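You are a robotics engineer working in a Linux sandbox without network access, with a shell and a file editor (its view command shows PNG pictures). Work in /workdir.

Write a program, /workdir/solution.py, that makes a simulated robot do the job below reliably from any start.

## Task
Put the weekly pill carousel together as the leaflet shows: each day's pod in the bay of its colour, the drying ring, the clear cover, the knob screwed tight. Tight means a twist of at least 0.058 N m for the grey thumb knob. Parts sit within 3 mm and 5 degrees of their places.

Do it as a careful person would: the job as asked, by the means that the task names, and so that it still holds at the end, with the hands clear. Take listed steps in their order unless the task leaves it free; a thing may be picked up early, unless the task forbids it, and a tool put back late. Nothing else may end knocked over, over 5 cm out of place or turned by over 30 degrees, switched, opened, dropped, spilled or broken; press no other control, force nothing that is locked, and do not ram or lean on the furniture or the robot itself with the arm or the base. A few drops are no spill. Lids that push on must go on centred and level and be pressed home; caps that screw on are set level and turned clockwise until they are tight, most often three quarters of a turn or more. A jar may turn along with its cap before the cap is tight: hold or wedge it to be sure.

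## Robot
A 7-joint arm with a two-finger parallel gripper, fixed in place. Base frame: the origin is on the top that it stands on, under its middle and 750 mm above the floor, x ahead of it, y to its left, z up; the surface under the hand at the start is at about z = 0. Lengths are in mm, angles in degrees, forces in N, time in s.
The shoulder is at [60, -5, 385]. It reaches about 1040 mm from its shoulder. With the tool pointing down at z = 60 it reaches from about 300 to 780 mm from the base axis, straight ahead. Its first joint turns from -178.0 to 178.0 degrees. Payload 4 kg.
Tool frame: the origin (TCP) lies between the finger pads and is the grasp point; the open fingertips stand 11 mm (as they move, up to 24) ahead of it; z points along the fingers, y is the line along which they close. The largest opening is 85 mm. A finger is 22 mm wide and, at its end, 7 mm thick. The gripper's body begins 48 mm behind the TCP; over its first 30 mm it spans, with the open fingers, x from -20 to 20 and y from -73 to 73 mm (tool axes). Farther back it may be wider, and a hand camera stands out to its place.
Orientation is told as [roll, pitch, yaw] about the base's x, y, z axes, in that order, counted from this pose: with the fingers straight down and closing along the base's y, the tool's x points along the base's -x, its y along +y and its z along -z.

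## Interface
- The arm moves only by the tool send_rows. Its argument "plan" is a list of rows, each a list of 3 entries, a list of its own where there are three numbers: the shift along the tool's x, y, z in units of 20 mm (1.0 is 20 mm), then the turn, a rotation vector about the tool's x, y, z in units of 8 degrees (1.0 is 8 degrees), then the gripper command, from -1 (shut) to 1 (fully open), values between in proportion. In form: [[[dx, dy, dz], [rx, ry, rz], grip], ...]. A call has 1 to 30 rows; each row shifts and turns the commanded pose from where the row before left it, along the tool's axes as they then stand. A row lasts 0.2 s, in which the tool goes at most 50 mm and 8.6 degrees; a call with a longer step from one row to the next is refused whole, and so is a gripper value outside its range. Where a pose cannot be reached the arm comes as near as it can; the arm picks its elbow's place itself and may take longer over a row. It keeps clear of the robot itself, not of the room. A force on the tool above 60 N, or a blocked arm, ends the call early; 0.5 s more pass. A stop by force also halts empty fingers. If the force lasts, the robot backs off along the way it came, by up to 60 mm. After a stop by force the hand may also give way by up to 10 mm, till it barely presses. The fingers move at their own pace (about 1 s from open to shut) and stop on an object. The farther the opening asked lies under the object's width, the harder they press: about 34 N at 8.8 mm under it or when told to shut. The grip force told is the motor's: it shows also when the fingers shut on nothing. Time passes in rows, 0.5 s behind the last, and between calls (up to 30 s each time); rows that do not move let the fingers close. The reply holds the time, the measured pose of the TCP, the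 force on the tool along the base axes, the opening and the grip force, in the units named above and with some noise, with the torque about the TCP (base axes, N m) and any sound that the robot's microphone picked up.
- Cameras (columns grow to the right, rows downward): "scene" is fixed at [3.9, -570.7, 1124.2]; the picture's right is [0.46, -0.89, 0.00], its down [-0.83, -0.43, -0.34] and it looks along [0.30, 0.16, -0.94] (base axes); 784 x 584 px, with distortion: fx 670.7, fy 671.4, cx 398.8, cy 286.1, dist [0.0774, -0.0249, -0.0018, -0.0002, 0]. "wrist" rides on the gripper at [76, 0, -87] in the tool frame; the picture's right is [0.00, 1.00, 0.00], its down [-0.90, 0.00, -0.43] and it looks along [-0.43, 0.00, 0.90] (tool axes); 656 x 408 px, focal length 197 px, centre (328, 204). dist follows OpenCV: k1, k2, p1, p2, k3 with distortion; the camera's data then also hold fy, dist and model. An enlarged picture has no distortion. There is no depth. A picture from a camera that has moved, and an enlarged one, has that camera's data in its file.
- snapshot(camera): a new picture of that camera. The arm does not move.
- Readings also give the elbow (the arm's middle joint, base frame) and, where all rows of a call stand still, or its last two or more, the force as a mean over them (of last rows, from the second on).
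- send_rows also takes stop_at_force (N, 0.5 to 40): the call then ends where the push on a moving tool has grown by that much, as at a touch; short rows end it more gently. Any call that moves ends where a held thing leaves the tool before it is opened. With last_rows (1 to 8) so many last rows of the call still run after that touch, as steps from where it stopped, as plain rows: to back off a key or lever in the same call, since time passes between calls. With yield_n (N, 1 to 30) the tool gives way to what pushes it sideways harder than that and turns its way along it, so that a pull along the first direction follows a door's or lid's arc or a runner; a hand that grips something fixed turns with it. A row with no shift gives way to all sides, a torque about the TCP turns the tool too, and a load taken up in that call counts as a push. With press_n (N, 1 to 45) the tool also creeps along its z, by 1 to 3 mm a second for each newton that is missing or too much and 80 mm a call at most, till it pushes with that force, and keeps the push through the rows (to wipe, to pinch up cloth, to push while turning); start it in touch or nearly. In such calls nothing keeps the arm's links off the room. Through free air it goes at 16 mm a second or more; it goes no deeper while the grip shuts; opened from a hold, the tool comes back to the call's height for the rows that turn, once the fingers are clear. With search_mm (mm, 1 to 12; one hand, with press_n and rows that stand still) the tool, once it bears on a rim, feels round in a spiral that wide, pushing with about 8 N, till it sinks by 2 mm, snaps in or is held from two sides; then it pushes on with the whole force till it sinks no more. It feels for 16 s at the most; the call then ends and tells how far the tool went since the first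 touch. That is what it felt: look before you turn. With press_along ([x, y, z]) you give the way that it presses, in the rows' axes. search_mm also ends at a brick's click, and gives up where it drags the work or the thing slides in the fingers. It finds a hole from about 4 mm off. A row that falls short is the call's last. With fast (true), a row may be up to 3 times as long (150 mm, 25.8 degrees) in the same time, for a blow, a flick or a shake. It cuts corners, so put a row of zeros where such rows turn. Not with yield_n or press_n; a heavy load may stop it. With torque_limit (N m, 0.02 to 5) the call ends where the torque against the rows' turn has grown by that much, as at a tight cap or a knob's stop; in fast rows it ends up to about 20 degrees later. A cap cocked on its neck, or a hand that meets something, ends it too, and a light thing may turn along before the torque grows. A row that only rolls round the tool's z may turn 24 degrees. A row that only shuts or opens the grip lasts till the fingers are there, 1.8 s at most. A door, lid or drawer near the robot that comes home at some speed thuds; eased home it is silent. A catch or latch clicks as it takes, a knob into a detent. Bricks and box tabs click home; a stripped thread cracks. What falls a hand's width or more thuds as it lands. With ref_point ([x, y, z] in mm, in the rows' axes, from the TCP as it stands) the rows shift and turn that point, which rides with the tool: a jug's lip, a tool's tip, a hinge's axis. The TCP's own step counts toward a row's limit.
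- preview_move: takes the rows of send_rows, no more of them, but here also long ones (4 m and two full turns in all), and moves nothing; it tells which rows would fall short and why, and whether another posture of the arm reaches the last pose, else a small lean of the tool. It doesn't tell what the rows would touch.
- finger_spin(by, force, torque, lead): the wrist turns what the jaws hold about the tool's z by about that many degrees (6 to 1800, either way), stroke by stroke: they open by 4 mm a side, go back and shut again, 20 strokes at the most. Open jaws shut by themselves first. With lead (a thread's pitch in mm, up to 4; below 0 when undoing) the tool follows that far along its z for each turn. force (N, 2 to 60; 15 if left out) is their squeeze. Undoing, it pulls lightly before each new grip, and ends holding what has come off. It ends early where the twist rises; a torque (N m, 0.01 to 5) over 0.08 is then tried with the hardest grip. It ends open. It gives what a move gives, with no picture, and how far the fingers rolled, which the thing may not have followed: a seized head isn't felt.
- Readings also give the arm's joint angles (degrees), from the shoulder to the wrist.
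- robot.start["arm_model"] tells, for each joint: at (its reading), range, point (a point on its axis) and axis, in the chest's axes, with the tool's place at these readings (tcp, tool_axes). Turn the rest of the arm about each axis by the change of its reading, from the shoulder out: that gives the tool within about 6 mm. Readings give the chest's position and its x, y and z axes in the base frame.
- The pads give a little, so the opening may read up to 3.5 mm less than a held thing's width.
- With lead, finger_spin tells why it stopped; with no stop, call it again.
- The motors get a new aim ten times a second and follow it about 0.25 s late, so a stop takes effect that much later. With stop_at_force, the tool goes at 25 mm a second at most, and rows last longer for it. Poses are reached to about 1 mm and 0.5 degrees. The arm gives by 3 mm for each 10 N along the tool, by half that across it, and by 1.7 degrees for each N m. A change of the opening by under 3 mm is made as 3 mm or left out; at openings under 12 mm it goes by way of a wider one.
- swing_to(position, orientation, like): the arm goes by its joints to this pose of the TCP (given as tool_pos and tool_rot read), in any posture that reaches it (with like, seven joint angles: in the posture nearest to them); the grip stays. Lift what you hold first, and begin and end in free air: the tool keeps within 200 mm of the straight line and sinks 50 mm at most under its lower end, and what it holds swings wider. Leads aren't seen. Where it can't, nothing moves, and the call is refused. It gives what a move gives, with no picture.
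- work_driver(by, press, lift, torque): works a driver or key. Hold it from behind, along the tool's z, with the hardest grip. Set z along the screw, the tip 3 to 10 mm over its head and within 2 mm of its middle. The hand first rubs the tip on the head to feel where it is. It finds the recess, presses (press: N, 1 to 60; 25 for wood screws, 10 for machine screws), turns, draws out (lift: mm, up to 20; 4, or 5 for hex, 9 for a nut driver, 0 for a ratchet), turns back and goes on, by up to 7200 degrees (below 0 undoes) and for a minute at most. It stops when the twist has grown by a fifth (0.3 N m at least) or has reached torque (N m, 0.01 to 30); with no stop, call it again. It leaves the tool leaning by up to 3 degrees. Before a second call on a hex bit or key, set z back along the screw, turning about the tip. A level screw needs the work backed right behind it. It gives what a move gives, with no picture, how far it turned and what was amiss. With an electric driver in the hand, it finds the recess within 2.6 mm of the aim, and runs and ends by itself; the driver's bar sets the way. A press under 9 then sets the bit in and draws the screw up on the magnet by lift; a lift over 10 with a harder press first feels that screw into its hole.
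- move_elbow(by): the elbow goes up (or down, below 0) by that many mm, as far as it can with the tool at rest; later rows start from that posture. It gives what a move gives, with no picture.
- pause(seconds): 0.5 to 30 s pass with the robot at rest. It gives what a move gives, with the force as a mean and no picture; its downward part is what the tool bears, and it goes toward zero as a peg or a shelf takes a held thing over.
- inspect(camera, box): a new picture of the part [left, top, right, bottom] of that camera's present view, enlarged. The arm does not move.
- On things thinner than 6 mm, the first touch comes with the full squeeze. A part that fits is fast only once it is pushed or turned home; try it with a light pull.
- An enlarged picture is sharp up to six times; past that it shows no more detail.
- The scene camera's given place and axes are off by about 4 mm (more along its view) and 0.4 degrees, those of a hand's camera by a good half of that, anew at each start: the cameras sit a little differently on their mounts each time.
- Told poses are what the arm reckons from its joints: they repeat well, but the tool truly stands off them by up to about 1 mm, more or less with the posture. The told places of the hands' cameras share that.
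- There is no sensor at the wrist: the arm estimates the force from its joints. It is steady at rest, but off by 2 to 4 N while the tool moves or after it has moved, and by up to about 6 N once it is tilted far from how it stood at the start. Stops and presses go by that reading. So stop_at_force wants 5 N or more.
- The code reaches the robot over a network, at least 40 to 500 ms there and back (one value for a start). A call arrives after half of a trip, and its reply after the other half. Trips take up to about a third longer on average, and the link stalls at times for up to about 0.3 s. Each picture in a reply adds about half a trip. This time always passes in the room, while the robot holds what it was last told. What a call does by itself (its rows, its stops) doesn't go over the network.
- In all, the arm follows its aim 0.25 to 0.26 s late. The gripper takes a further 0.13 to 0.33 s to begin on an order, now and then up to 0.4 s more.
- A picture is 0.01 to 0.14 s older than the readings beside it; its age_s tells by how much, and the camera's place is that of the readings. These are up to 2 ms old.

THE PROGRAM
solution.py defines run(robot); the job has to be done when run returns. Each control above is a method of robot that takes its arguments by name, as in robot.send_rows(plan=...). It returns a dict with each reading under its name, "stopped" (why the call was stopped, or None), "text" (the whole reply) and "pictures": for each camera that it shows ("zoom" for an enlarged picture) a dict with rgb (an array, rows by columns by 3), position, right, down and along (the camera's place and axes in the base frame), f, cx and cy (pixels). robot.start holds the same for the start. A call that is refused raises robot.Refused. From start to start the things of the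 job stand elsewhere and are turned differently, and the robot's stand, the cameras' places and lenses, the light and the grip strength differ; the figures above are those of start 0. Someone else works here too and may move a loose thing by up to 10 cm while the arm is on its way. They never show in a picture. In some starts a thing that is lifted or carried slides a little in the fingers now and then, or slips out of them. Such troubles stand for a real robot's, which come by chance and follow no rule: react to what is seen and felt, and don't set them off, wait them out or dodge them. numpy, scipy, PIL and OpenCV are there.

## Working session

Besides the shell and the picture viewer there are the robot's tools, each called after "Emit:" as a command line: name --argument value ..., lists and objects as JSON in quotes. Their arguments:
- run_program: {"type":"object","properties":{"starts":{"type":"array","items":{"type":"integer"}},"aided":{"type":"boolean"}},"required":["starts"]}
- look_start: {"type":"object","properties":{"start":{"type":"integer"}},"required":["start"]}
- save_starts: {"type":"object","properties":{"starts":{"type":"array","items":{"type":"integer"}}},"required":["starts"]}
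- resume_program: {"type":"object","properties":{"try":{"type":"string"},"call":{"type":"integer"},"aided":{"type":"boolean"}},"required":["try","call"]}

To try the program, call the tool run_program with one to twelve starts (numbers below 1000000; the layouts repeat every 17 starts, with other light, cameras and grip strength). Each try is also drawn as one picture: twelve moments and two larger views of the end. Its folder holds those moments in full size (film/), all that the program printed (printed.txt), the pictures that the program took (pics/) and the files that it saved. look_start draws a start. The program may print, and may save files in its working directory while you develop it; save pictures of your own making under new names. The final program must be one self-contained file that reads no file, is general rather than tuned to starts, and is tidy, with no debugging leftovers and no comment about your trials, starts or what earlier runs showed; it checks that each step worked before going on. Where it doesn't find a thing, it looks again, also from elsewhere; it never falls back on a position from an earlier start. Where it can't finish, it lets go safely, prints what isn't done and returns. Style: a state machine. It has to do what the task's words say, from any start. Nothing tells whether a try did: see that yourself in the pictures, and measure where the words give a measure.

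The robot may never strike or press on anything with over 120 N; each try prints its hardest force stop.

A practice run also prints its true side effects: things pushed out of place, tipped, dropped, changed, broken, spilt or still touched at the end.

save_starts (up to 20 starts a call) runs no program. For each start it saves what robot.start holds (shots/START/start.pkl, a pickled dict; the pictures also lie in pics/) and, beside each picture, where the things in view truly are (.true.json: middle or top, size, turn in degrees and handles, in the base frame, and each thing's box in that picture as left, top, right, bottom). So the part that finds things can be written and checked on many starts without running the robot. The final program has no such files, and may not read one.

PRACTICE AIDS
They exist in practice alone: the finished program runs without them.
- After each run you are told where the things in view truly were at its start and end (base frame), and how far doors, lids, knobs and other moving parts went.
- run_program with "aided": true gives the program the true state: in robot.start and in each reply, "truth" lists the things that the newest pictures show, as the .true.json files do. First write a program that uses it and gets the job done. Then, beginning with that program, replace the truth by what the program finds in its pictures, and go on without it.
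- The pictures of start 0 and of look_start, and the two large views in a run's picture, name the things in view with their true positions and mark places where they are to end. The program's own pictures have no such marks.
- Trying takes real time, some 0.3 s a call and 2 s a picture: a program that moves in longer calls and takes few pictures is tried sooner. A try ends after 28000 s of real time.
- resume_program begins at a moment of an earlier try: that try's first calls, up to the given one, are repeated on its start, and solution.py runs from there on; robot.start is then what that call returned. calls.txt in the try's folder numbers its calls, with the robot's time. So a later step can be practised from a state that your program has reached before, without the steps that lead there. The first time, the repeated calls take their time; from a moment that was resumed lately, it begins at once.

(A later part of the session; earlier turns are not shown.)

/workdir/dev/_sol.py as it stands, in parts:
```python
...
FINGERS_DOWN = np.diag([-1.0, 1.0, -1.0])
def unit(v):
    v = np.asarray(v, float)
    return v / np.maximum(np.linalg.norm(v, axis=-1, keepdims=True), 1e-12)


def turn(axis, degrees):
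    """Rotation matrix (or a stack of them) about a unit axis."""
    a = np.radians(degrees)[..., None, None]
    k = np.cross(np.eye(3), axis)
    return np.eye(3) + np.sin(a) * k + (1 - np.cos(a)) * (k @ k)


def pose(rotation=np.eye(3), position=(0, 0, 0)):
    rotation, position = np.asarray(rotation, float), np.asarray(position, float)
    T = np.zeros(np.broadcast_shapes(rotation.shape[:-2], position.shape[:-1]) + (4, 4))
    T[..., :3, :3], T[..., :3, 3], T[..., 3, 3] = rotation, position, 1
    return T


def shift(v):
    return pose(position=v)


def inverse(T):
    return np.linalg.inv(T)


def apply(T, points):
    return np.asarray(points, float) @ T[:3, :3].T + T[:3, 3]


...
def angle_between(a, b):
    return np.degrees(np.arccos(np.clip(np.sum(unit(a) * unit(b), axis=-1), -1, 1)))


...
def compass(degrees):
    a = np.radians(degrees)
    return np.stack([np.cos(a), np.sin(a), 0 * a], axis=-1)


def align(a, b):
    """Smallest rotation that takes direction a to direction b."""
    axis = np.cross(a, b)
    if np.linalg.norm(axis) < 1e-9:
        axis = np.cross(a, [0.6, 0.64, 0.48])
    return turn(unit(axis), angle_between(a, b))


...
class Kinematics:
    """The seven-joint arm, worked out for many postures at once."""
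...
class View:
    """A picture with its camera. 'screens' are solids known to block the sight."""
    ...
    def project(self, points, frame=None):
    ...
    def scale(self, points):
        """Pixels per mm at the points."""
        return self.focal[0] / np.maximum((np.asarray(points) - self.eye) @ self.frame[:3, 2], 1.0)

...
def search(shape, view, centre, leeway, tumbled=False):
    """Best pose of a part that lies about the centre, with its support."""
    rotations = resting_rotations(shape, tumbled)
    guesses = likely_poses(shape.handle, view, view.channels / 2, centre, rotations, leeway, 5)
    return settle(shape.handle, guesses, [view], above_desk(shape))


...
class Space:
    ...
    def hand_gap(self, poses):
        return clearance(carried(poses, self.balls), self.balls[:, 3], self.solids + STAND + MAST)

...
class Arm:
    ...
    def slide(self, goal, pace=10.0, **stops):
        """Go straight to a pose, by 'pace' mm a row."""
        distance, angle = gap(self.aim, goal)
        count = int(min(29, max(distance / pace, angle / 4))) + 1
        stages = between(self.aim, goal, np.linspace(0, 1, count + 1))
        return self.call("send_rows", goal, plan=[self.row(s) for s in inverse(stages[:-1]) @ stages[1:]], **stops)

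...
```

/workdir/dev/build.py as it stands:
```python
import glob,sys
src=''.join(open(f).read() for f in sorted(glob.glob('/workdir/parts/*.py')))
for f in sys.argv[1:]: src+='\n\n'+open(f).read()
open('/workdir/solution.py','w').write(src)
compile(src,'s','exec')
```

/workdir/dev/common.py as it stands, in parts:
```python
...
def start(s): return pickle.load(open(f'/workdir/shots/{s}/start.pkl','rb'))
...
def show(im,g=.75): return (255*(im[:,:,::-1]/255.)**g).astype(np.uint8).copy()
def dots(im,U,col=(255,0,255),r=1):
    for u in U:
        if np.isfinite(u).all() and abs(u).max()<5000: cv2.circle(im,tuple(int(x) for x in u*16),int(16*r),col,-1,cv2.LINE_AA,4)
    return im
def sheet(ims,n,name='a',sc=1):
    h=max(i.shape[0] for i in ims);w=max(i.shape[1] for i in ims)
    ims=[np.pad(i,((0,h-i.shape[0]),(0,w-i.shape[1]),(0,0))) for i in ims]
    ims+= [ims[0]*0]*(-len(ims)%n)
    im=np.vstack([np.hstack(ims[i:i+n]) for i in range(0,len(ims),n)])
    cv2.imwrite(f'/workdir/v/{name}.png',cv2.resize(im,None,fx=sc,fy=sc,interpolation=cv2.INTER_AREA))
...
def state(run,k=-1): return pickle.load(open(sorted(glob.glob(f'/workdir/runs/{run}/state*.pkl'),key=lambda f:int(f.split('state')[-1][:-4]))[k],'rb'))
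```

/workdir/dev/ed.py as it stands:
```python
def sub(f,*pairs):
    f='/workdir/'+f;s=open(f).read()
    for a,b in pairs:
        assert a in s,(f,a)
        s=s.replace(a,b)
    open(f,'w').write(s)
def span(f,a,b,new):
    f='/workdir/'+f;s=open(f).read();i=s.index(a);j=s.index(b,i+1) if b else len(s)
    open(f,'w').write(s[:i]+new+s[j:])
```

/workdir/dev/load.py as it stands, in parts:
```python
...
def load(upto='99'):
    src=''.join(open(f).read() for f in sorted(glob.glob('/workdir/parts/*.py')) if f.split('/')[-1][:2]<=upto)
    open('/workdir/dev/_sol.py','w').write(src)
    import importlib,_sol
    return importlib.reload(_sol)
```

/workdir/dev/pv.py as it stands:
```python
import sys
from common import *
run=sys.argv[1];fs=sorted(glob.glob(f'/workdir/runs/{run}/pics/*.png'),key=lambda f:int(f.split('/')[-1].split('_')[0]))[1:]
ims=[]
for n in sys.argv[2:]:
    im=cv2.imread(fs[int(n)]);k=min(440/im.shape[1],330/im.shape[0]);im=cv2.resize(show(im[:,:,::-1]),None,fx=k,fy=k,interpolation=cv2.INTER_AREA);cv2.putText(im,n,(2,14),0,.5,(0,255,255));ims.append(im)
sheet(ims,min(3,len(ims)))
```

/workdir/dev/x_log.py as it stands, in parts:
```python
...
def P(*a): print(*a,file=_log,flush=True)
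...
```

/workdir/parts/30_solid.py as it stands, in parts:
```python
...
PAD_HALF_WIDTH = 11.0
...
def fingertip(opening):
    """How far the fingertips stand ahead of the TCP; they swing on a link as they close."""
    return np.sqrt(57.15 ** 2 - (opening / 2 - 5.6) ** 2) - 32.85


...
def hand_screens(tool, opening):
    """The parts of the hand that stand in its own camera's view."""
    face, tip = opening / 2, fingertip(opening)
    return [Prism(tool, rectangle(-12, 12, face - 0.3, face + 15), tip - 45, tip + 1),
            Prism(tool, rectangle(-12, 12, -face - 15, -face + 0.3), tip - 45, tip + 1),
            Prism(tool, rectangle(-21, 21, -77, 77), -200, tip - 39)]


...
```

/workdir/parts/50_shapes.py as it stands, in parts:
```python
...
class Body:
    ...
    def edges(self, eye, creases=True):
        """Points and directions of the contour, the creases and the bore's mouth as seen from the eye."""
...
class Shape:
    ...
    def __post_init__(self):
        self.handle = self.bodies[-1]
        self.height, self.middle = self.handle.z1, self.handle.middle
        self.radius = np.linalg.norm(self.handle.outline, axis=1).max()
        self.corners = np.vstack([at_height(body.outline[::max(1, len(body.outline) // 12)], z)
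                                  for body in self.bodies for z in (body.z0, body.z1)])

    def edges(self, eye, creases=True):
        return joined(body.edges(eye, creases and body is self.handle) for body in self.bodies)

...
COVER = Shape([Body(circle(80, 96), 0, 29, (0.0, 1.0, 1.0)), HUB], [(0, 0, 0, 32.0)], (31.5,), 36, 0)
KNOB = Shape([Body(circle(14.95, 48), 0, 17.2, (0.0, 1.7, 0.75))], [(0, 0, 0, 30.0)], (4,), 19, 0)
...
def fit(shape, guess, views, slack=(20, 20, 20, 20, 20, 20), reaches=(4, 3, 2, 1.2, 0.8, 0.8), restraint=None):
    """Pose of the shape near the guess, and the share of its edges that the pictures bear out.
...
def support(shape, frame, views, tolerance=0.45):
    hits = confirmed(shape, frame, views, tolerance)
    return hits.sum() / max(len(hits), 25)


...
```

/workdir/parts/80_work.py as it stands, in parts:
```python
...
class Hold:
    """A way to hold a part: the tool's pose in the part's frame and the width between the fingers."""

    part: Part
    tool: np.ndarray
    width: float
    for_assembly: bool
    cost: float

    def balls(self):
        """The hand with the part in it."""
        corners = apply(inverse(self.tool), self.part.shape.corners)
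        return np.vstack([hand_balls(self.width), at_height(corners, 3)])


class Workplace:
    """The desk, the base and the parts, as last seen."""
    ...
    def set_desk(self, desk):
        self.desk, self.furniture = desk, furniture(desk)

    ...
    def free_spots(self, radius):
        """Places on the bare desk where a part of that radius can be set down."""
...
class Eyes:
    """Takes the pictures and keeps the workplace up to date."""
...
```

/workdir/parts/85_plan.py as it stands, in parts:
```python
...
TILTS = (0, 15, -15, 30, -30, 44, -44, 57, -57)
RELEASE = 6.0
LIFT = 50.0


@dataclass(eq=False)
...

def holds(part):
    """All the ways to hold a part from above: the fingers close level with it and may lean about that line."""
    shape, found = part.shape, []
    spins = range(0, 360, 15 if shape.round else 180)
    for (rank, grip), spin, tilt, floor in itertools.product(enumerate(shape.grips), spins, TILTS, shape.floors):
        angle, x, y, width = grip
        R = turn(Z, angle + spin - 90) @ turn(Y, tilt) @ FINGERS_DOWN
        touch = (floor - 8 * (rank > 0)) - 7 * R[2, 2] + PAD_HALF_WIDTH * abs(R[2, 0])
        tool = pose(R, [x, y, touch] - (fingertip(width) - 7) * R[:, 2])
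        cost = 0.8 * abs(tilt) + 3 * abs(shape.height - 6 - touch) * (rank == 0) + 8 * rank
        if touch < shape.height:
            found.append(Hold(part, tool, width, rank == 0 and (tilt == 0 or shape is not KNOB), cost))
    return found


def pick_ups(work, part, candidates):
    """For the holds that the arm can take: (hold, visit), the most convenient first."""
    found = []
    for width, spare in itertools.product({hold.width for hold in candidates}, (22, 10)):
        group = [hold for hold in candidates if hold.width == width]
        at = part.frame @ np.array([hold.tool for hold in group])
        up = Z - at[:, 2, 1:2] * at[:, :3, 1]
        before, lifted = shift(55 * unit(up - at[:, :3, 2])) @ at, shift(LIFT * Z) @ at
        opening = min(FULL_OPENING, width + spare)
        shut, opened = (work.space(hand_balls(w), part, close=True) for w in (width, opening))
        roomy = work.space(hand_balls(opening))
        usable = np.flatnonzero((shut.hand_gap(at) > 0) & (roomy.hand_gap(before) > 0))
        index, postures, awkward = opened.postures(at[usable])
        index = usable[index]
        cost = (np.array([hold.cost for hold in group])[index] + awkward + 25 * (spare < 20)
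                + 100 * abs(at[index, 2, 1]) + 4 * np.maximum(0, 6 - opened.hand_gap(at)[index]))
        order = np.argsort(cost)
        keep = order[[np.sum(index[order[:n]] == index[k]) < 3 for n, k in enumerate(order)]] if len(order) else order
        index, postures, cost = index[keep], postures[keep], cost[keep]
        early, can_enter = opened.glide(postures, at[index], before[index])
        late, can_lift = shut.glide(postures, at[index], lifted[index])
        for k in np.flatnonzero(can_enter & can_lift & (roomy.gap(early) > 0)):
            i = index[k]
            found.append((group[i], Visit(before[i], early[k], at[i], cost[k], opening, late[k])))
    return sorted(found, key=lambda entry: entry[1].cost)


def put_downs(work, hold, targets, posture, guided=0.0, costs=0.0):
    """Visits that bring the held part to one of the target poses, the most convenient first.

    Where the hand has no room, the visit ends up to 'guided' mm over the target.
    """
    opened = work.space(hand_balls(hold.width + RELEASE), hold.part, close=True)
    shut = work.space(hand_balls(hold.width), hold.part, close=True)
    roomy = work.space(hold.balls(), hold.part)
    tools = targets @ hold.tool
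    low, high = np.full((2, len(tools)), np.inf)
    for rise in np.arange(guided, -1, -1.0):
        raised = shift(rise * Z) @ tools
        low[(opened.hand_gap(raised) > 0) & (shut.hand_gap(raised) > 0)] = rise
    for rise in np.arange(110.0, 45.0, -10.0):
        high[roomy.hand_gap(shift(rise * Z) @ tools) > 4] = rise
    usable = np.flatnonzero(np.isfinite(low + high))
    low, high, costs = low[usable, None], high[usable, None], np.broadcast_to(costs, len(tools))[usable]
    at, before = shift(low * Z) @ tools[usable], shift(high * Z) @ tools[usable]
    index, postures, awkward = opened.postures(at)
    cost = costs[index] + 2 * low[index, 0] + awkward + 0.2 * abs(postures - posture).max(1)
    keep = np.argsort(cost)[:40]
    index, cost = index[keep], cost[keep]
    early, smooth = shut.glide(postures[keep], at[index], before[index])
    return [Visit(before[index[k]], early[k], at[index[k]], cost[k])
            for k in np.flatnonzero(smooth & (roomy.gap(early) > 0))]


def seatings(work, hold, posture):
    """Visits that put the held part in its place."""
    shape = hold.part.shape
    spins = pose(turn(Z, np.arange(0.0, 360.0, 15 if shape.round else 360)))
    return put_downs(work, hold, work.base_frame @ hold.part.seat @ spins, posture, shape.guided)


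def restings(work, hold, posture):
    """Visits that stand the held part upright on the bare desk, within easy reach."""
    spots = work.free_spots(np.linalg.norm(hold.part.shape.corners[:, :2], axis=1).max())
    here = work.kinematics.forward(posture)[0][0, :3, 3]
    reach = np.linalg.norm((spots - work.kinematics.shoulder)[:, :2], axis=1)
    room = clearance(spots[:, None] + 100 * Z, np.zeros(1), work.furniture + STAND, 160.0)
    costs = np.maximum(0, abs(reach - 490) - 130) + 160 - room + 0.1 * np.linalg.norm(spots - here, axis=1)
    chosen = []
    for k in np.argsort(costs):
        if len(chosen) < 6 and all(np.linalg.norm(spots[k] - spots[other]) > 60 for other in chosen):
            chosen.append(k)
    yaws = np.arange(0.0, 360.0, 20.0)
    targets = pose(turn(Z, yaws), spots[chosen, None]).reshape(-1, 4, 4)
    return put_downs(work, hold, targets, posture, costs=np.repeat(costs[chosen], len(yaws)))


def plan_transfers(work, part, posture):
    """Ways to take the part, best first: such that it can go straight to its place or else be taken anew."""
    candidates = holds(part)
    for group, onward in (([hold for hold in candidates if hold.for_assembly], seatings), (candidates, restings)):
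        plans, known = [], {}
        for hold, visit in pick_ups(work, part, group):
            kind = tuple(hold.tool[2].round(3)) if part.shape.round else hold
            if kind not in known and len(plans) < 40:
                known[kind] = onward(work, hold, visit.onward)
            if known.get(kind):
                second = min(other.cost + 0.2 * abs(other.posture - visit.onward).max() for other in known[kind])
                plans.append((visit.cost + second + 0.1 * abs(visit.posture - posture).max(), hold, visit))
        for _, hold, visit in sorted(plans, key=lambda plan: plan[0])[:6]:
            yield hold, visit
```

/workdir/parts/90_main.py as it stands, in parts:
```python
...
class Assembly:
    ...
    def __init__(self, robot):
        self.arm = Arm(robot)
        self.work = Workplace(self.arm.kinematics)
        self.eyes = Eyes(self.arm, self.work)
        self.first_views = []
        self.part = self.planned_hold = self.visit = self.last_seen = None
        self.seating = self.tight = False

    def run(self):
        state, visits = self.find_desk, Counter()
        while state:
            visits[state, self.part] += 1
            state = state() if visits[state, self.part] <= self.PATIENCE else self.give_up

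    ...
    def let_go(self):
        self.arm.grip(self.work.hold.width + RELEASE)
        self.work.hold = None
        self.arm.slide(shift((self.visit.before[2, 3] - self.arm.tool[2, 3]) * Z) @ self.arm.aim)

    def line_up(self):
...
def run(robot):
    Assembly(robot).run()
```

View /workdir/v/a.png

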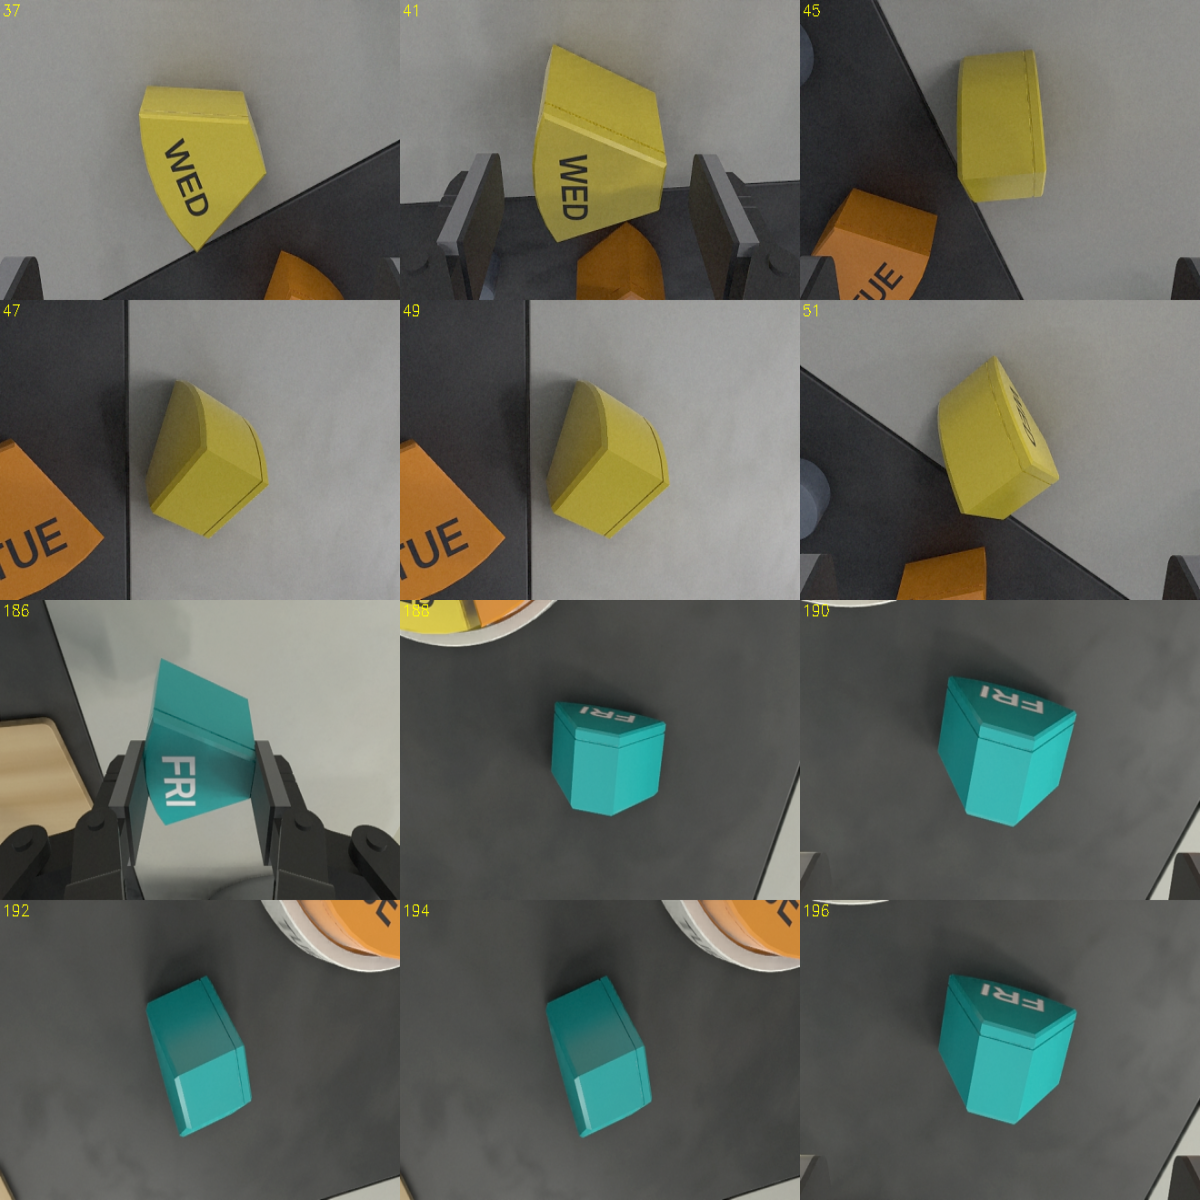

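```bash
cd /workdir/dev; python3 - <<'E'
from ed import *
sub('parts/80_work.py',
('''    """A way to hold a part: the tool's pose in the part's frame and the width between the fingers."""

    part: Part
    tool: np.ndarray
    width: float
    for_assembly: bool
    cost: float
''','''    """A way to hold a part: the tool's pose in the part's frame and the width between the fingers.

    up: the direction in the part's frame that is to point up when the part is set down on the desk.
    """

    part: Part
    tool: np.ndarray
    width: float
    cost: float
    up: np.ndarray
    for_assembly: bool = False
'''))
sub('parts/50_shapes.py',
('''        self.radius = np.linalg.norm(self.handle.outline, axis=1).max()
''','''        self.radius = np.linalg.norm(self.handle.outline, axis=1).max()
        self.flip = pose(turn(X, 180.0), 2 * self.middle)
'''))
span('parts/85_plan.py','def holds(part)','def pick_ups','''def side_holds(part):
    """Holds from above, or from below if it is upside down: the fingers close level with the part."""
    shape, found = part.shape, []
    spins = range(0, 360, 15 if shape.round else 180)
    for (rank, grip), spin, tilt, floor in itertools.product(enumerate(shape.grips), spins, TILTS, shape.floors):
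        angle, x, y, width = grip
        R = turn(Z, angle + spin - 90) @ turn(Y, tilt) @ FINGERS_DOWN
        touch = (floor - 8 * (rank > 0)) - 7 * R[2, 2] + PAD_HALF_WIDTH * abs(R[2, 0])
        if touch >= shape.height:
            continue
        tool = pose(R, [x, y, touch] - (fingertip(width) - 7) * R[:, 2])
        cost = 0.8 * abs(tilt) + 3 * abs(shape.height - 6 - touch) * (rank == 0) + 8 * rank
        if part.frame[2, 2] > 0:
            found.append(Hold(part, tool, width, cost, Z, rank == 0 and (tilt == 0 or shape is not KNOB)))
        elif abs(tilt) >= 30:
            found.append(Hold(part, shape.flip @ tool, width, cost, unit(R[:, 2] * [-1, 1, 0])))
        else:
            found.append(Hold(part, shape.flip @ tool, width, cost + 200, -Z))
    return found


def end_holds(part):
    """Holds by the two ends, for a part on its side. It is set down leaning so far that it tips upright."""
    shape, found = part.shape, []
    solid = shape.handle.solid(pose())
    for out, way in itertools.product(compass(np.arange(0.0, 360.0, 15.0)), (Z, -Z)):
        rim = 1 / (solid.normals @ out[:2] / solid.offsets).max()
        tip = shape.middle + max(rim - 13, 4) * out
        tool = pose(np.column_stack([np.cross(out, way), way, -out]), tip + fingertip(shape.height) * out)
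        found.append(Hold(part, tool, shape.height, 0.8 * angle_between(out, part.frame[2, :3]),
                          unit(out + np.tan(np.radians(TIPPING)) * Z)))
    return found


def upward(tools):
    """The steepest way up along the faces of the pads."""
    return unit(Z - tools[:, 2, 1:2] * tools[:, :3, 1])


''')
sub('parts/85_plan.py',
('LIFT = 50.0\n','LIFT = 50.0\nTIPPING = 52.0\n'),
('''        up = Z - at[:, 2, 1:2] * at[:, :3, 1]
        before, lifted = shift(55 * unit(up - at[:, :3, 2])) @ at''','''        before, lifted = shift(55 * unit(upward(at) - at[:, :3, 2])) @ at'''),
('high[roomy.hand_gap(shift(rise * Z) @ tools) > 4] = rise','high[roomy.hand_gap(shift(rise * upward(tools)) @ tools) > 4] = rise'),
('''    at, before = shift(low * Z) @ tools[usable], shift(high * Z) @ tools[usable]
''','''    at, before = shift(low * Z) @ tools[usable], shift(high * upward(tools[usable])) @ tools[usable]
'''),
('"""Visits that stand the held part upright on the bare desk, within easy reach."""','"""Visits that set the held part down on the bare desk, within easy reach."""'),
('''    targets = pose(turn(Z, yaws), spots[chosen, None]).reshape(-1, 4, 4)
    return put_downs(work, hold, targets, posture, costs=np.repeat(costs[chosen], len(yaws)))
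''','''    depth = ((shape.middle - shape.corners) @ hold.up).max()
    lying = pose(align(hold.up, Z), depth * Z) @ shift(-shape.middle)
    targets = pose(turn(Z, yaws), spots[chosen, None]).reshape(-1, 4, 4) @ lying
    return put_downs(work, hold, targets, posture, 3, np.repeat(costs[chosen], len(yaws)))
'''),
('''    spots = work.free_spots(np.linalg.norm(hold.part.shape.corners[:, :2], axis=1).max())
''','''    shape = hold.part.shape
    spots = work.free_spots(np.linalg.norm(shape.corners[:, :2], axis=1).max())
'''),
('    candidates = holds(part)\n','    candidates = side_holds(part) + (end_holds(part) if abs(part.frame[2, 2]) < 0.75 else [])\n'),
)
sub('parts/90_main.py',
('''        self.arm.slide(shift((self.visit.before[2, 3] - self.arm.tool[2, 3]) * Z) @ self.arm.aim)
''','''        self.arm.slide(shift(self.visit.before[:3, 3] - self.visit.at[:3, 3]) @ self.arm.aim)
'''),
('self.part = self.planned_hold = self.visit = self.last_seen = None','self.part = self.planned_hold = self.visit = self.last_seen = self.home = None'))
E
cat > mk.py <<'E'
from load import load
from common import *
import time
S=load()
def mk(run,k=-1):
    st=state(run,k);s=int(run.split('start')[1])
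    w=S.Workplace(S.Kinematics(start(s%17)));w.set_desk(st['desk']);w.base_frame=st['base'];w.wood,w.clutter,w.weight=st['maps'];w.base.pods=st['pods']
    for p,(f,ft) in zip(w.parts,st['parts']): p.frame,p.fitted=f,ft
    return w,st
def lie(p,up,xy,yaw,z=0):
    sh=p.shape;up=S.unit(up);d=((sh.middle-sh.corners)@up).max()
    p.frame=S.pose(S.turn(S.Z,yaw)@S.align(up,S.Z),[*xy,d+z])@S.shift(-sh.middle)
Q0=np.array([10,30,0,90,0,60,0.])
E
cat > t10.py <<'E'
from mk import *
w,st=mk('011_start42')
for i,ups in ((0,[S.compass(115.7),S.compass(5.),S.compass(180.),-S.Z]),(7,[S.X,-S.Z]),(9,[S.X,-S.Z])):
    p=w.parts[i];old=p.frame;w.parts[0].frame=None
    for up in ups:
        for yaw in (0.,70.,150.):
            lie(p,up,(514,132),yaw);t=time.time()
            r=next(S.plan_transfers(w,p,Q0),None)
            print(p.name,up,yaw,r and (r[0].width,r[0].up,round(r[1].cost),S.angle_between(r[1].at[:3,2],-S.Z).round()),round(time.time()-t,1))
    p.frame=old
E
python3 t10.py
```

```text
Wednesday's pod [-0.43  0.9   0.  ] 0.0 (34, array([-0.31,  0.53,  0.79]), 4, np.float64(4.0)) 1.1
Wednesday's pod [-0.43  0.9   0.  ] 70.0 (34, array([-0.31,  0.53,  0.79]), 5, np.float64(4.0)) 1.2
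Wednesday's pod [-0.43  0.9   0.  ] 150.0 (34, array([-0.31,  0.53,  0.79]), 4, np.float64(4.0)) 1.1
Wednesday's pod [1.   0.09 0.  ] 0.0 (34, array([0.62, 0.  , 0.79]), 6, np.float64(5.0)) 1.1
Wednesday's pod [1.   0.09 0.  ] 70.0 (34, array([0.62, 0.  , 0.79]), 5, np.float64(5.0)) 1.0
Wednesday's pod [1.   0.09 0.  ] 150.0 (34, array([0.62, 0.  , 0.79]), 5, np.float64(5.0)) 1.1
Wednesday's pod [-1.  0.  0.] 0.0 (34, array([-0.62,  0.  ,  0.79]), 0, np.float64(0.0)) 1.0
Wednesday's pod [-1.  0.  0.] 70.0 (34, array([-0.62,  0.  ,  0.79]), 0, np.float64(0.0)) 1.1
Wednesday's pod [-1.  0.  0.] 150.0 (34, array([-0.62,  0.  ,  0.79]), 0, np.float64(0.0)) 1.1
Wednesday's pod [-0. -0. -1.] 0.0 (46.0, array([-0., -1., -0.]), 29, np.float64(30.0)) 2.6
Wednesday's pod [-0. -0. -1.] 70.0 (46.0, array([-0., -1., -0.]), 33, np.float64(30.0)) 2.7
Wednesday's pod [-0. -0. -1.] 150.0 (46.0, array([-0.,  1., -0.]), 32, np.float64(30.0)) 2.5
the drying ring [1. 0. 0.] 0.0 (32.0, array([0., 0., 1.]), 59, np.float64(33.0)) 0.3
the drying ring [1. 0. 0.] 70.0 (32.0, array([0., 0., 1.]), 68, np.float64(46.0)) 0.6
the drying ring [1. 0. 0.] 150.0 (32.0, array([0., 0., 1.]), 53, np.float64(46.0)) 0.5
the drying ring [-0. -0. -1.] 0.0 (32.0, array([-0.97, -0.26, -0.  ]), 31, np.float64(30.0)) 0.6
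the drying ring [-0. -0. -1.] 70.0 (32.0, array([-0., -1., -0.]), 30, np.float64(30.0)) 0.6
the drying ring [-0. -0. -1.] 150.0 (32.0, array([ 0.97, -0.26, -0.  ]), 31, np.float64(30.0)) 0.6
the knob [1. 0. 0.] 0.0 (17.2, array([0.62, 0.  , 0.79]), 0, np.float64(0.0)) 0.3
the knob [1. 0. 0.] 70.0 (17.2, array([0.62, 0.  , 0.79]), 0, np.float64(0.0)) 0.3
the knob [1. 0. 0.] 150.0 (17.2, array([0.62, 0.  , 0.79]), 0, np.float64(0.0)) 0.3
the knob [-0. -0. -1.] 0.0 (30.0, array([ 0.71, -0.71, -0.  ]), 46, np.float64(30.0)) 0.4
the knob [-0. -0. -1.] 70.0 (30.0, array([ 0.87,  0.5 , -0.  ]), 46, np.float64(30.0)) 0.4
the knob [-0. -0. -1.] 150.0 (30.0, array([ 0.97, -0.26, -0.  ]), 46, np.float64(30.0)) 0.4
```

```bash
cd /workdir/dev; python3 - <<'E'
from ed import *
sub('parts/85_plan.py',('if part.frame[2, 2] > 0:','if part.frame[2, 2] > -0.5:'))
E
cat > x_flip.py <<'E'
_m=Eyes.measure
def _measure(s,part):
    prior=part.frame;r=_m(s,part)
    if r and part.shape is not COVER:
        if prior[:3,2]@part.frame[:3,2]<0: part.frame=part.frame@part.shape.flip
        n=getattr(part,'n',0)
        if part.frame[2,2]>.8 and n<2:
            part.n=n+1;part.frame=part.frame@part.shape.flip;part.fallen=True;P('    PRETEND FLIP',n)
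    return r
Eyes.measure=_measure
_w=Workplace.__init__
def _wi(s,k):
    _w(s,k);s.parts=[s.parts[0]]+s.parts[7:]+s.parts[1:7]
Workplace.__init__=_wi
E
cd ..; python3 dev/lint.py; python3 dev/build.py dev/x_log.py dev/x_flip.py
```

```text
unused globals set()
unused attrs {'SWIVELS', 'tight'}
long [1199, 1334, 1439, 1443, 1646] lines 1803
```

Emit:
run_program --starts '[8,52]' --aided true

```text
start 8: the program ran to its end; ended at 758 s after 406 calls; force stops 0; side effects: week knob is still touched; picture: runs/012_start8/film.png
truly, at the start (base frame, mm): pill carousel base middle [491.0, 401.0, 40.0], turned -25.0 degrees; monday pod middle [333.0, 507.0, 17.0], turned -17.0 degrees; tuesday pod middle [496.0, 235.0, 17.0], turned -160.0 degrees; wednesday pod middle [501.0, 135.0, 17.0], turned -5.0 degrees; thursday pod middle [357.0, 123.0, 17.0], turned -123.0 degrees; friday pod middle [176.0, 128.0, 17.0], turned 17.0 degrees; saturday pod middle [289.0, 399.0, 26.0], turned -20.0 degrees; drying ring middle [689.0, 30.0, 12.0], turned 162.0 degrees; clear cover middle [750.0, 411.0, 31.0], turned 9.0 degrees; grey thumb knob middle [584.0, 231.0, 9.0], turned -40.0 degrees; pod board middle [214.0, 348.0, 5.0], turned -4.0 degrees
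truly, at the end (base frame, mm): pill carousel base middle [491.0, 401.0, 40.0], turned -25.0 degrees; monday pod middle [333.0, 507.0, 17.0], turned -17.0 degrees; tuesday pod middle [496.0, 235.0, 17.0], turned -160.0 degrees; wednesday pod middle [452.0, 431.0, 31.0], turned 141.0 degrees; thursday pod middle [357.0, 123.0, 17.0], turned -123.0 degrees; friday pod middle [176.0, 128.0, 17.0], turned 17.0 degrees; saturday pod middle [289.0, 399.0, 26.0], turned -20.0 degrees; sunday pod middle [103.0, 442.0, 22.0], turned -34.0 degrees; drying ring middle [491.0, 400.0, 37.0], turned -136.0 degrees; clear cover middle [491.0, 400.0, 48.0], turned 32.0 degrees; grey thumb knob middle [597.0, 291.0, 64.0], turned 26.0 degrees; cover board middle [795.0, 326.0, 5.0], turned -1.0 degrees; carousel leaflet middle [680.0, 628.0, 134.0], turned 0.0 degrees; pod board middle [214.0, 348.0, 5.0], turned -4.0 degrees
truly, parts that move: upper organiser drawer slides from 0 (shut) to 130 (open) mm: 0 at the start, 0 to 0 on the way, 0 at the end; lower organiser drawer slides from 0 (shut) to 130 (open) mm: 1.5 at the start, 1.5 to 1.5 on the way, 1.5 at the end; binder clip jaw turns from 0 (shut) to 40 (open) degrees: -0 at the start, -0 to -0 on the way, -0 at the end
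Not done: the knob, Tuesday's pod, Monday's pod, Sunday's pod, Saturday's pod, Friday's pod, Thursday's pod

start 52: the program ran to its end; ended at 443 s after 259 calls; force stops 0; side effects: none; picture: runs/012_start52/film.png
truly, at the start (base frame, mm): pill carousel base middle [464.0, 352.0, 40.0], turned 0.0 degrees; monday pod middle [105.0, 386.0, 22.0], turned 179.0 degrees; tuesday pod middle [314.0, 261.0, 26.0], turned 119.0 degrees; wednesday pod middle [563.0, 82.0, 17.0], turned 48.0 degrees; thursday pod middle [109.0, 309.0, 23.0], turned -177.0 degrees; friday pod middle [301.0, 516.0, 17.0], turned -128.0 degrees; saturday pod middle [397.0, 124.0, 17.0], turned 147.0 degrees; sunday pod middle [198.0, 529.0, 17.0], turned 5.0 degrees; drying ring middle [506.0, 175.0, 12.0], turned 146.0 degrees; clear cover middle [805.0, 377.0, 31.0], turned -110.0 degrees; grey thumb knob middle [767.0, 161.0, 18.0], turned 169.0 degrees; binder clip middle [928.0, 250.0, 398.0], turned 80.0 degrees
truly, at the end (base frame, mm): pill carousel base middle [464.0, 352.0, 40.0], turned 0.0 degrees; monday pod middle [105.0, 386.0, 22.0], turned 179.0 degrees; tuesday pod middle [314.0, 261.0, 26.0], turned 119.0 degrees; wednesday pod middle [645.0, 177.0, 24.0], turned -40.0 degrees; thursday pod middle [109.0, 309.0, 23.0], turned -177.0 degrees; friday pod middle [301.0, 516.0, 17.0], turned -128.0 degrees; sunday pod middle [198.0, 529.0, 17.0], turned 5.0 degrees; clear cover middle [805.0, 377.0, 31.0], turned -110.0 degrees; grey thumb knob middle [767.0, 161.0, 18.0], turned 169.0 degrees; white plastic pouch middle [-2.0, 296.0, 6.0]; clear tape middle [64.0, 296.0, 9.0]; pod board middle [220.0, 335.0, 5.0], turned 0.0 degrees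; lower organiser drawer middle [248.0, 659.0, 17.0], slid to 1.5 (shut 0.0, open 130.0)
truly, parts that move: upper organiser drawer slides from 0 (shut) to 130 (open) mm: 0 at the start, 0 to 0 on the way, 0 at the end; lower organiser drawer slides from 0 (shut) to 130 (open) mm: 1.5 at the start, 1.5 to 1.5 on the way, 1.5 at the end
Not done: Wednesday's pod, the drying ring, the cover, the knob, Tuesday's pod, Monday's pod, Sunday's pod, Saturday's pod, Friday's pod, Thursday's pod
```

```bash
cd /workdir; for r in 012_start8 012_start52; do grep -nE "measure (True|False)|PRETEND|hold w|STOP [^N]|in_place|False q|FAILED|lost|give_up|sound" runs/$r/log.txt | sed -E 's/ +/ /g; s/ q\[.*//; s/\{.*\}//; s/the commanded.*//; s/the force on.*//' | cut -c1-170; echo; done
```

```text
27: measure True c[501.2 134.9 17.2] yaw-5 tilt0.1 ERR[ 0.2 -0.1 0.2] tyaw-5.0 ttilt0 q0.89/1 pic43
28: PRETEND FLIP 0
31: hold w46.0 asmFalse tilt150 open68.0 cost34
43: measure True c[594.8 119.2 19.8] yaw-77 tilt90.0 ERR[-0.2 0.2 0.8] tyaw-77.0 ttilt90 q0.95/1 pic54
46: hold w34 asmFalse tilt90 open56 cost5
58: measure True c[524.5 45.9 16.4] yaw-157 tilt0.3 ERR[-0.5 -0.1 -0.6] tyaw-158.0 ttilt180 q0.84/1 pic65
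59: PRETEND FLIP 1
62: hold w59.4 asmFalse tilt150 open81.4 cost36
73: measure True c[435.3 38.3 22.8] yaw-106 tilt90.5 ERR[ 0.3 0.3 -0.2] tyaw80.0 ttilt90 q0.92/1 pic75
76: hold w34 asmFalse tilt90 open56 cost9
87: measure True c[447.6 39.8 17.5] yaw-3 tilt0.2 ERR[-0.4 -0.2 0.5] tyaw-3.0 ttilt0 q0.91/1 pic85
90: hold w46.0 asmTrue tilt0 open68.0 cost6
106: in_place (array([-0.5, 0.3, 0.6]), array([ 0.5, -0.5, -0.9])) q0.90/1 pic103 [452.0, 431.0, 31.0] 0
111: measure True c[688.9 29.2 12.2] yaw1 tilt0.1 ERR[-0.1 -0.8 0.2] tyaw162.0 ttilt0 q0.89/1 pic107
112: PRETEND FLIP 0
115: hold w32.0 asmFalse tilt150 open54.0 cost31
122: #216 send_rows  pos[641.3, 58.3, 24.0] F[-2.0, 1.8, 0.8] M[-0.01, -0.33, -0.61] w31.9 STOP stopped in row 13: 
126: measure True c[634.3 78. 15.1] yaw15 tilt90.1 ERR[ 0.3 -0. 0.1] tyaw-165.0 ttilt90 q0.90/1 pic117
129: hold w23 asmFalse tilt90 open45 cost6
141: measure True c[582.1 44.3 11.6] yaw3 tilt0.2 ERR[ 0.1 -0.7 -0.4] tyaw-154.0 ttilt180 q0.79/1 pic128
142: PRETEND FLIP 1
145: hold w32.0 asmFalse tilt150 open54.0 cost31
156: measure True c[598.3 40.9 15.8] yaw-10 tilt90.2 ERR[ 0.3 -0.1 0.8] tyaw170.0 ttilt90 q0.97/1 pic138
159: hold w32.0 asmTrue tilt57 open54.0 cost89
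175: in_place (array([0.5, 0.2, 0.5]), array([ 0.3, -0.3, 4.4])) q0.93/1 pic156 [491.0, 400.0, 37.0] 0
180: measure True c[749.3 410.8 31.6] yaw-4 tilt0.5 ERR[-0.7 -0.2 0.6] tyaw9.0 ttilt0 q0.97/1 pic160
183: hold w32.0 asmTrue tilt15 open54.0 cost19
199: in_place (array([0. , 0.8, 0.7]), array([ 0.2, -0.5, 2.1])) q0.93/1 pic178 [491.0, 400.0, 48.0] 0
204: measure True c[584.1 230.7 10.2] yaw6 tilt3.6 ERR[ 0.1 -0.3 1.2] tyaw-40.0 ttilt0 q0.87/1 pic182
205: PRETEND FLIP 0
208: hold w30.0 asmFalse tilt150 open52.0 cost41
211: confirm False q0.50/1 pic186
218: measure True c[584.2 230.6 9.5] yaw-0 tilt3.4 ERR[ 0.2 -0.4 0.5] tyaw-40.0 ttilt0 q0.87/1 pic193
221: hold w30.0 asmFalse tilt150 open52.0 cost40
236: measure True c[597.4 291.6 15.4] yaw26 tilt91.1 ERR[-0.6 -0.4 0.4] tyaw25.0 ttilt90 q0.80/1 pic207
239: hold w17.2 asmFalse tilt90 open39.2 cost4
245:[756s cpu103 #406] give_up the knob w18.0

28: measure True c[563. 82.1 17.7] yaw48 tilt0.2 ERR[-0. 0.1 0.7] tyaw48.0 ttilt0 q0.94/1 pic47
29: PRETEND FLIP 0
32: hold w46.0 asmFalse tilt150 open68.0 cost32
43: measure True c[669.9 76.7 19.3] yaw97 tilt90.2 ERR[-0.1 0.7 0.3] tyaw97.0 ttilt90 q0.94/1 pic57
46: hold w34 asmFalse tilt90 open56 cost4
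52: #109 swing_to  pos[589.4, 12.9, 92.9] F[2.2, -0.3, -0.1] M[0.05, 0.18, 0.1] w24.4 STOP the held thing left the tool; 
53: TRAVEL FAILED to [587.4 12.2 90.9] [ -6.8 61.9 0.4 133.3 15.6 -67.2 -92.1]
54:[196s cpu47 #109] lost Wednesday's pod w24.4
61: measure True c[652.4 148.2 17.6] yaw136 tilt0.6 ERR[0.4 0.2 0.6] tyaw136.0 ttilt0 q0.87/1 pic69
62: PRETEND FLIP 1
65: hold w53.5 asmFalse tilt150 open75.5 cost47
76: measure True c[644.4 116.9 23.6] yaw-168 tilt89.9 ERR[ 0.4 -0.1 0.6] tyaw-166.0 ttilt90 q0.93/1 pic79
79: hold w34 asmFalse tilt90 open56 cost3
86: #158 send_rows  pos[644.5, 107.3, 52.1] F[0.5, -0.3, 6.3] M[0.29, 0.04, -0.08] w34.0 STOP stopped in row 16: 
90: measure True c[647.7 84.9 16.9] yaw-76 tilt0.9 ERR[-0.3 -0.1 -0.1] tyaw-77.0 ttilt180 q0.86/1 pic89
93: hold w46.0 asmTrue tilt0 open68.0 cost0
99: #179 swing_to  pos[589.3, 197.0, 109.7] F[-0.2, -1.3, 1.6] M[0.36, -0.14, -0.1] w36.0 STOP the held thing left the tool; 
100: TRAVEL FAILED to [415. 361.6 105.7] [ 44.3 47.3 0.3 97. -4. 33.2 -144. ]
101:[327s cpu69 #179] lost Wednesday's pod w36.0
108: measure True c[549.1 278. 17.8] yaw-150 tilt0.3 ERR[0.1 1. 0.8] tyaw-150.0 ttilt0 q0.87/1 pic101
111: hold w46.0 asmTrue tilt0 open68.0 cost0
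117: #203 swing_to  pos[549.0, 277.8, 93.7] F[-1.5, -1.1, 0.1] M[0.31, -0.27, -0.05] w36.4 STOP the held thing left the tool; 
118: TRAVEL FAILED to [590.4 118.8 92.6] [ 12.4 53. -0.1 85.7 0.1 41.3 -102.5]
119:[359s cpu74 #203] lost Wednesday's pod w36.4
134:[443s cpu93 #259] give_up Wednesday's pod w84.8
```

```bash
cd /workdir; sed -n '47,54p;94,134p' runs/012_start52/log.txt | sed -E 's/ +/ /g; s/the commanded.*//' | cut -c1-200; sed -n '240,245p' runs/012_start8/log.txt| sed -E 's/ +/ /g; s/the commanded.*//' | cut -c1-200; cd dev; python3 pv.py 012_start8 65 105 107 126 128 117 182 186 205 207 213 178
```

```text
[178s cpu47 #100] grasp Wednesday's pod w56.4
 #101 send_rows {'stop_at_force': 8.0} pos[669.6, 78.4, 62.6] F[-0.6, -0.7, 0.8] M[0.18, -0.18, 0.09] w56.4 STOP None
 confirm True q0.91/1 pic61
[187s cpu47 #105] carry Wednesday's pod w34.0
 in_hand True c[669.6 76.1 67.7] yaw97 tilt89.7 ERR[ 0.6 0.1 -1.3] tyaw96.0 ttilt90 hold[16.9 41.9 17.3] 89.9 q0.86/2 pic63
 #109 swing_to {'position': [587.4355451628292, 12.151489788886941, 90.91899404197329]} pos[589.4, 12.9, 92.9] F[2.2, -0.3, -0.1] M[0.05, 0.18, 0.1] w24.4 STOP the held thing left the tool; 
 TRAVEL FAILED to [587.4 12.2 90.9] [ -6.8 61.9 0.4 133.3 15.6 -67.2 -92.1]
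[196s cpu47 #109] lost Wednesday's pod w24.4
[314s cpu68 #171] grasp Wednesday's pod w68.0
 #172 send_rows {'stop_at_force': 8.0} pos[647.5, 85.2, 42.0] F[-0.8, -0.2, 1.1] M[0.12, -0.11, 0.02] w68.0 STOP None
 confirm True q1.00/1 pic93
[322s cpu68 #176] carry Wednesday's pod w45.6
 in_hand True c[648. 85.2 68. ] yaw-76 tilt3.9 ERR[-0. 0.2 0. ] tyaw-77.0 ttilt180 hold[-0.3 1.4 41.7] 3.2 q0.91/1 pic95
 #179 swing_to {'position': [407.427126274743, 356.18473760201925, 141.69227360610947]} pos[589.3, 197.0, 109.7] F[-0.2, -1.3, 1.6] M[0.36, -0.14, -0.1] w36.0 STOP the held thing left the tool; 
 TRAVEL FAILED to [415. 361.6 105.7] [ 44.3 47.3 0.3 97. -4. 33.2 -144. ]
[327s cpu69 #179] lost Wednesday's pod w36.0
[329s cpu69 #180] measure Wednesday's pod w36.0
[331s cpu69 #181] find_again Wednesday's pod w85.2
 examine [547.3 275. 25. ] -> Wednesday's pod c[549.3 277.1 19.8] yaw-150 tilt0.6 ERR[0.3 0.1 2.8] tyaw-150.0 ttilt0 0.92 q0.92/2 pic97
[333s cpu70 #184] measure Wednesday's pod w85.2
 examine [549.3 277.1 19.8] -> Wednesday's pod c[549.3 277.8 18.5] yaw-150 tilt0.4 ERR[0.3 0.8 1.5] tyaw-150.0 ttilt0 0.89 q0.89/2 pic99
 examine [549.3 277.8 18.5] -> Wednesday's pod c[549.1 278.6 18.6] yaw-150 tilt0.4 ERR[0.1 1.6 1.6] tyaw-150.0 ttilt0 0.88 q0.88/2 pic101
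 measure True c[549.1 278. 17.8] yaw-150 tilt0.3 ERR[0.1 1. 0.8] tyaw-150.0 ttilt0 q0.87/1 pic101
[342s cpu73 #191] approach Wednesday's pod w85.2
 confirm True q1.00/1 pic103
 hold w46.0 asmTrue tilt0 open68.0 cost0 q[ 29. 54. -0. 81. -0. 45. -89.]
[349s cpu73 #195] grasp Wednesday's pod w68.4
 #196 send_rows {'stop_at_force': 8.0} pos[549.3, 277.9, 42.8] F[-1.7, -0.8, 1.9] M[0.17, -0.31, 0.0] w68.4 STOP None
 confirm True q1.00/1 pic105
[358s cpu73 #200] carry Wednesday's pod w40.8
 in_hand False c[549.1 277.9 68.6] yaw-150 tilt0.1 ERR[-96.9 99.9 44.6] tyaw-41.0 ttilt108 hold[ 0. 0. 42.6] 0.0 q0.46/2 pic107
 #203 swing_to {'position': [590.3636803091676, 118.78027532233614, 92.58674592277075]} pos[549.0, 277.8, 93.7] F[-1.5, -1.1, 0.1] M[0.31, -0.27, -0.05] w36.4 STOP the held thing left the tool; 
 TRAVEL FAILED to [590.4 118.8 92.6] [ 12.4 53. -0.1 85.7 0.1 41.3 -102.5]
[359s cpu74 #203] lost Wednesday's pod w36.4
[361s cpu74 #204] measure Wednesday's pod w36.4
[363s cpu74 #205] find_again Wednesday's pod w84.8
 examine [644.7 178.5 25. ] -> None 0.00 q0.59/2 pic109
 examine [646.7 182.5 25. ] -> None 0.00 q0.60/2 pic111
 examine [306.9 214.4 25. ] -> None 0.00 q0.41/4 pic112
 examine [-70.6 304.6 25. ] -> None 0.00 q0.48/4 pic115
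 examine [-70.4 336.6 25. ] -> None 0.00 q0.49/4 pic116
 examine [644.7 178.5 25. ] -> None 0.00 q0.54/2 pic127
 examine [318.9 216.3 25. ] -> None 0.00 q0.42/4 pic128
 examine [310.9 206.4 25. ] -> None 0.00 q0.55/4 pic130
 examine [299. 222.5 25. ] -> None 0.00 q0.30/4 pic133
 examine [-68.5 312.6 25. ] -> None 0.00 q0.55/4 pic136
 examine [132.3 453.4 25. ] -> None 0.00 q0.40/4 pic137
 examine [132.2 439.4 25. ] -> None 0.00 q0.36/4 pic139
[443s cpu93 #259] give_up Wednesday's pod w84.8
[747s cpu102 #399] grasp the knob w39.1
 #400 send_rows {'stop_at_force': 8.0} pos[598.9, 291.7, 43.2] F[-1.8, 1.3, 0.2] M[-0.26, -0.47, -0.02] w39.1 STOP None
 confirm True q0.95/1 pic211
[756s cpu103 #404] carry the knob w18.0
 in_hand True c[597.3 291.6 70.7] yaw27 tilt88.9 ERR[0.3 0.6 6.7] tyaw26.0 ttilt90 hold[-15.5 -15.9 8.2] 90.2 q0.86/2 pic213
[756s cpu103 #406] give_up the knob w18.0
```

View /workdir/v/a.png

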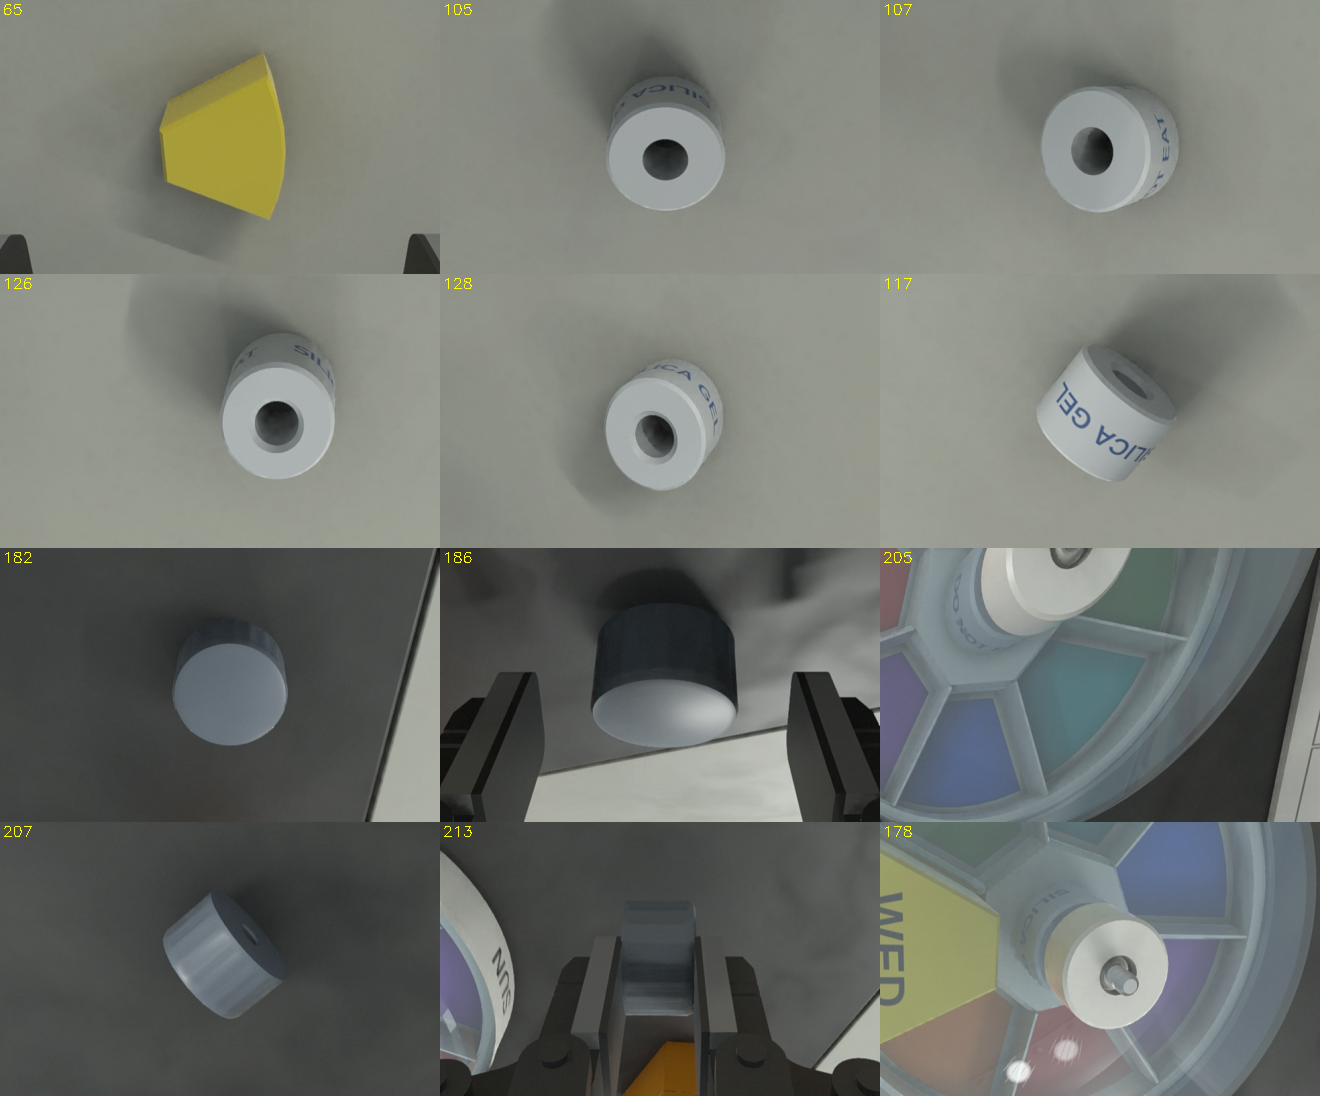

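```bash
cd /workdir/dev; cat > t11.py <<'E'
from mk import *
run='012_start8';st=state(run);ims=[]
for n in (180,182,184,186,207,213):
    p=pic(run,n);v=S.View(p,st['mount'],S.hand_screens(p['tool'],52 if n in(184,186) else 18 if n==213 else 85))
    f=S.pose(position=[584,231,0])
    if n>200: f=S.search(S.KNOB,v,np.array([598,292,15 if n==207 else 64.]),8,True)[0]
    else: f,q=S.fit(S.KNOB,f,[v],(2,2,.1,.01,.01,.01))
    print(n,f[:3,3],S.support(S.KNOB,f,[v]),v.scale(f[:3,3]))
    P=S.apply(f,S.KNOB.edges(S.apply(S.inverse(f),v.eye))[0]);U=v.project(P);c=v.project(S.apply(f,S.KNOB.middle));k=10/v.scale(f[:3,3])
    M=np.array([[k,0,220-k*c[0]],[0,k,220-k*c[1]]]);im=cv2.warpAffine(show(p['rgb'],.55),M,(440,440),flags=cv2.INTER_CUBIC)
    ims.append(dots(im,U*k+M[:,2]))
sheet(ims,3)
E
python3 t11.py
```

```text
180 [584.55 229.82   0.  ] 0.5294117647058824 4.6963680981030755
182 [583.32 230.49   0.  ] 0.5833333333333334 5.303089453454614
184 [584.12 230.35   0.01] 0.7094017094017094 6.66269188552079
186 [584.11 230.56   0.02] 0.7747747747747747 6.731967579576076
207 [592.86 299.55  17.09] 0.8666666666666667 5.751850567538747
213 [599.9  283.15  75.45] 0.7647058823529411 6.039833485848286
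```

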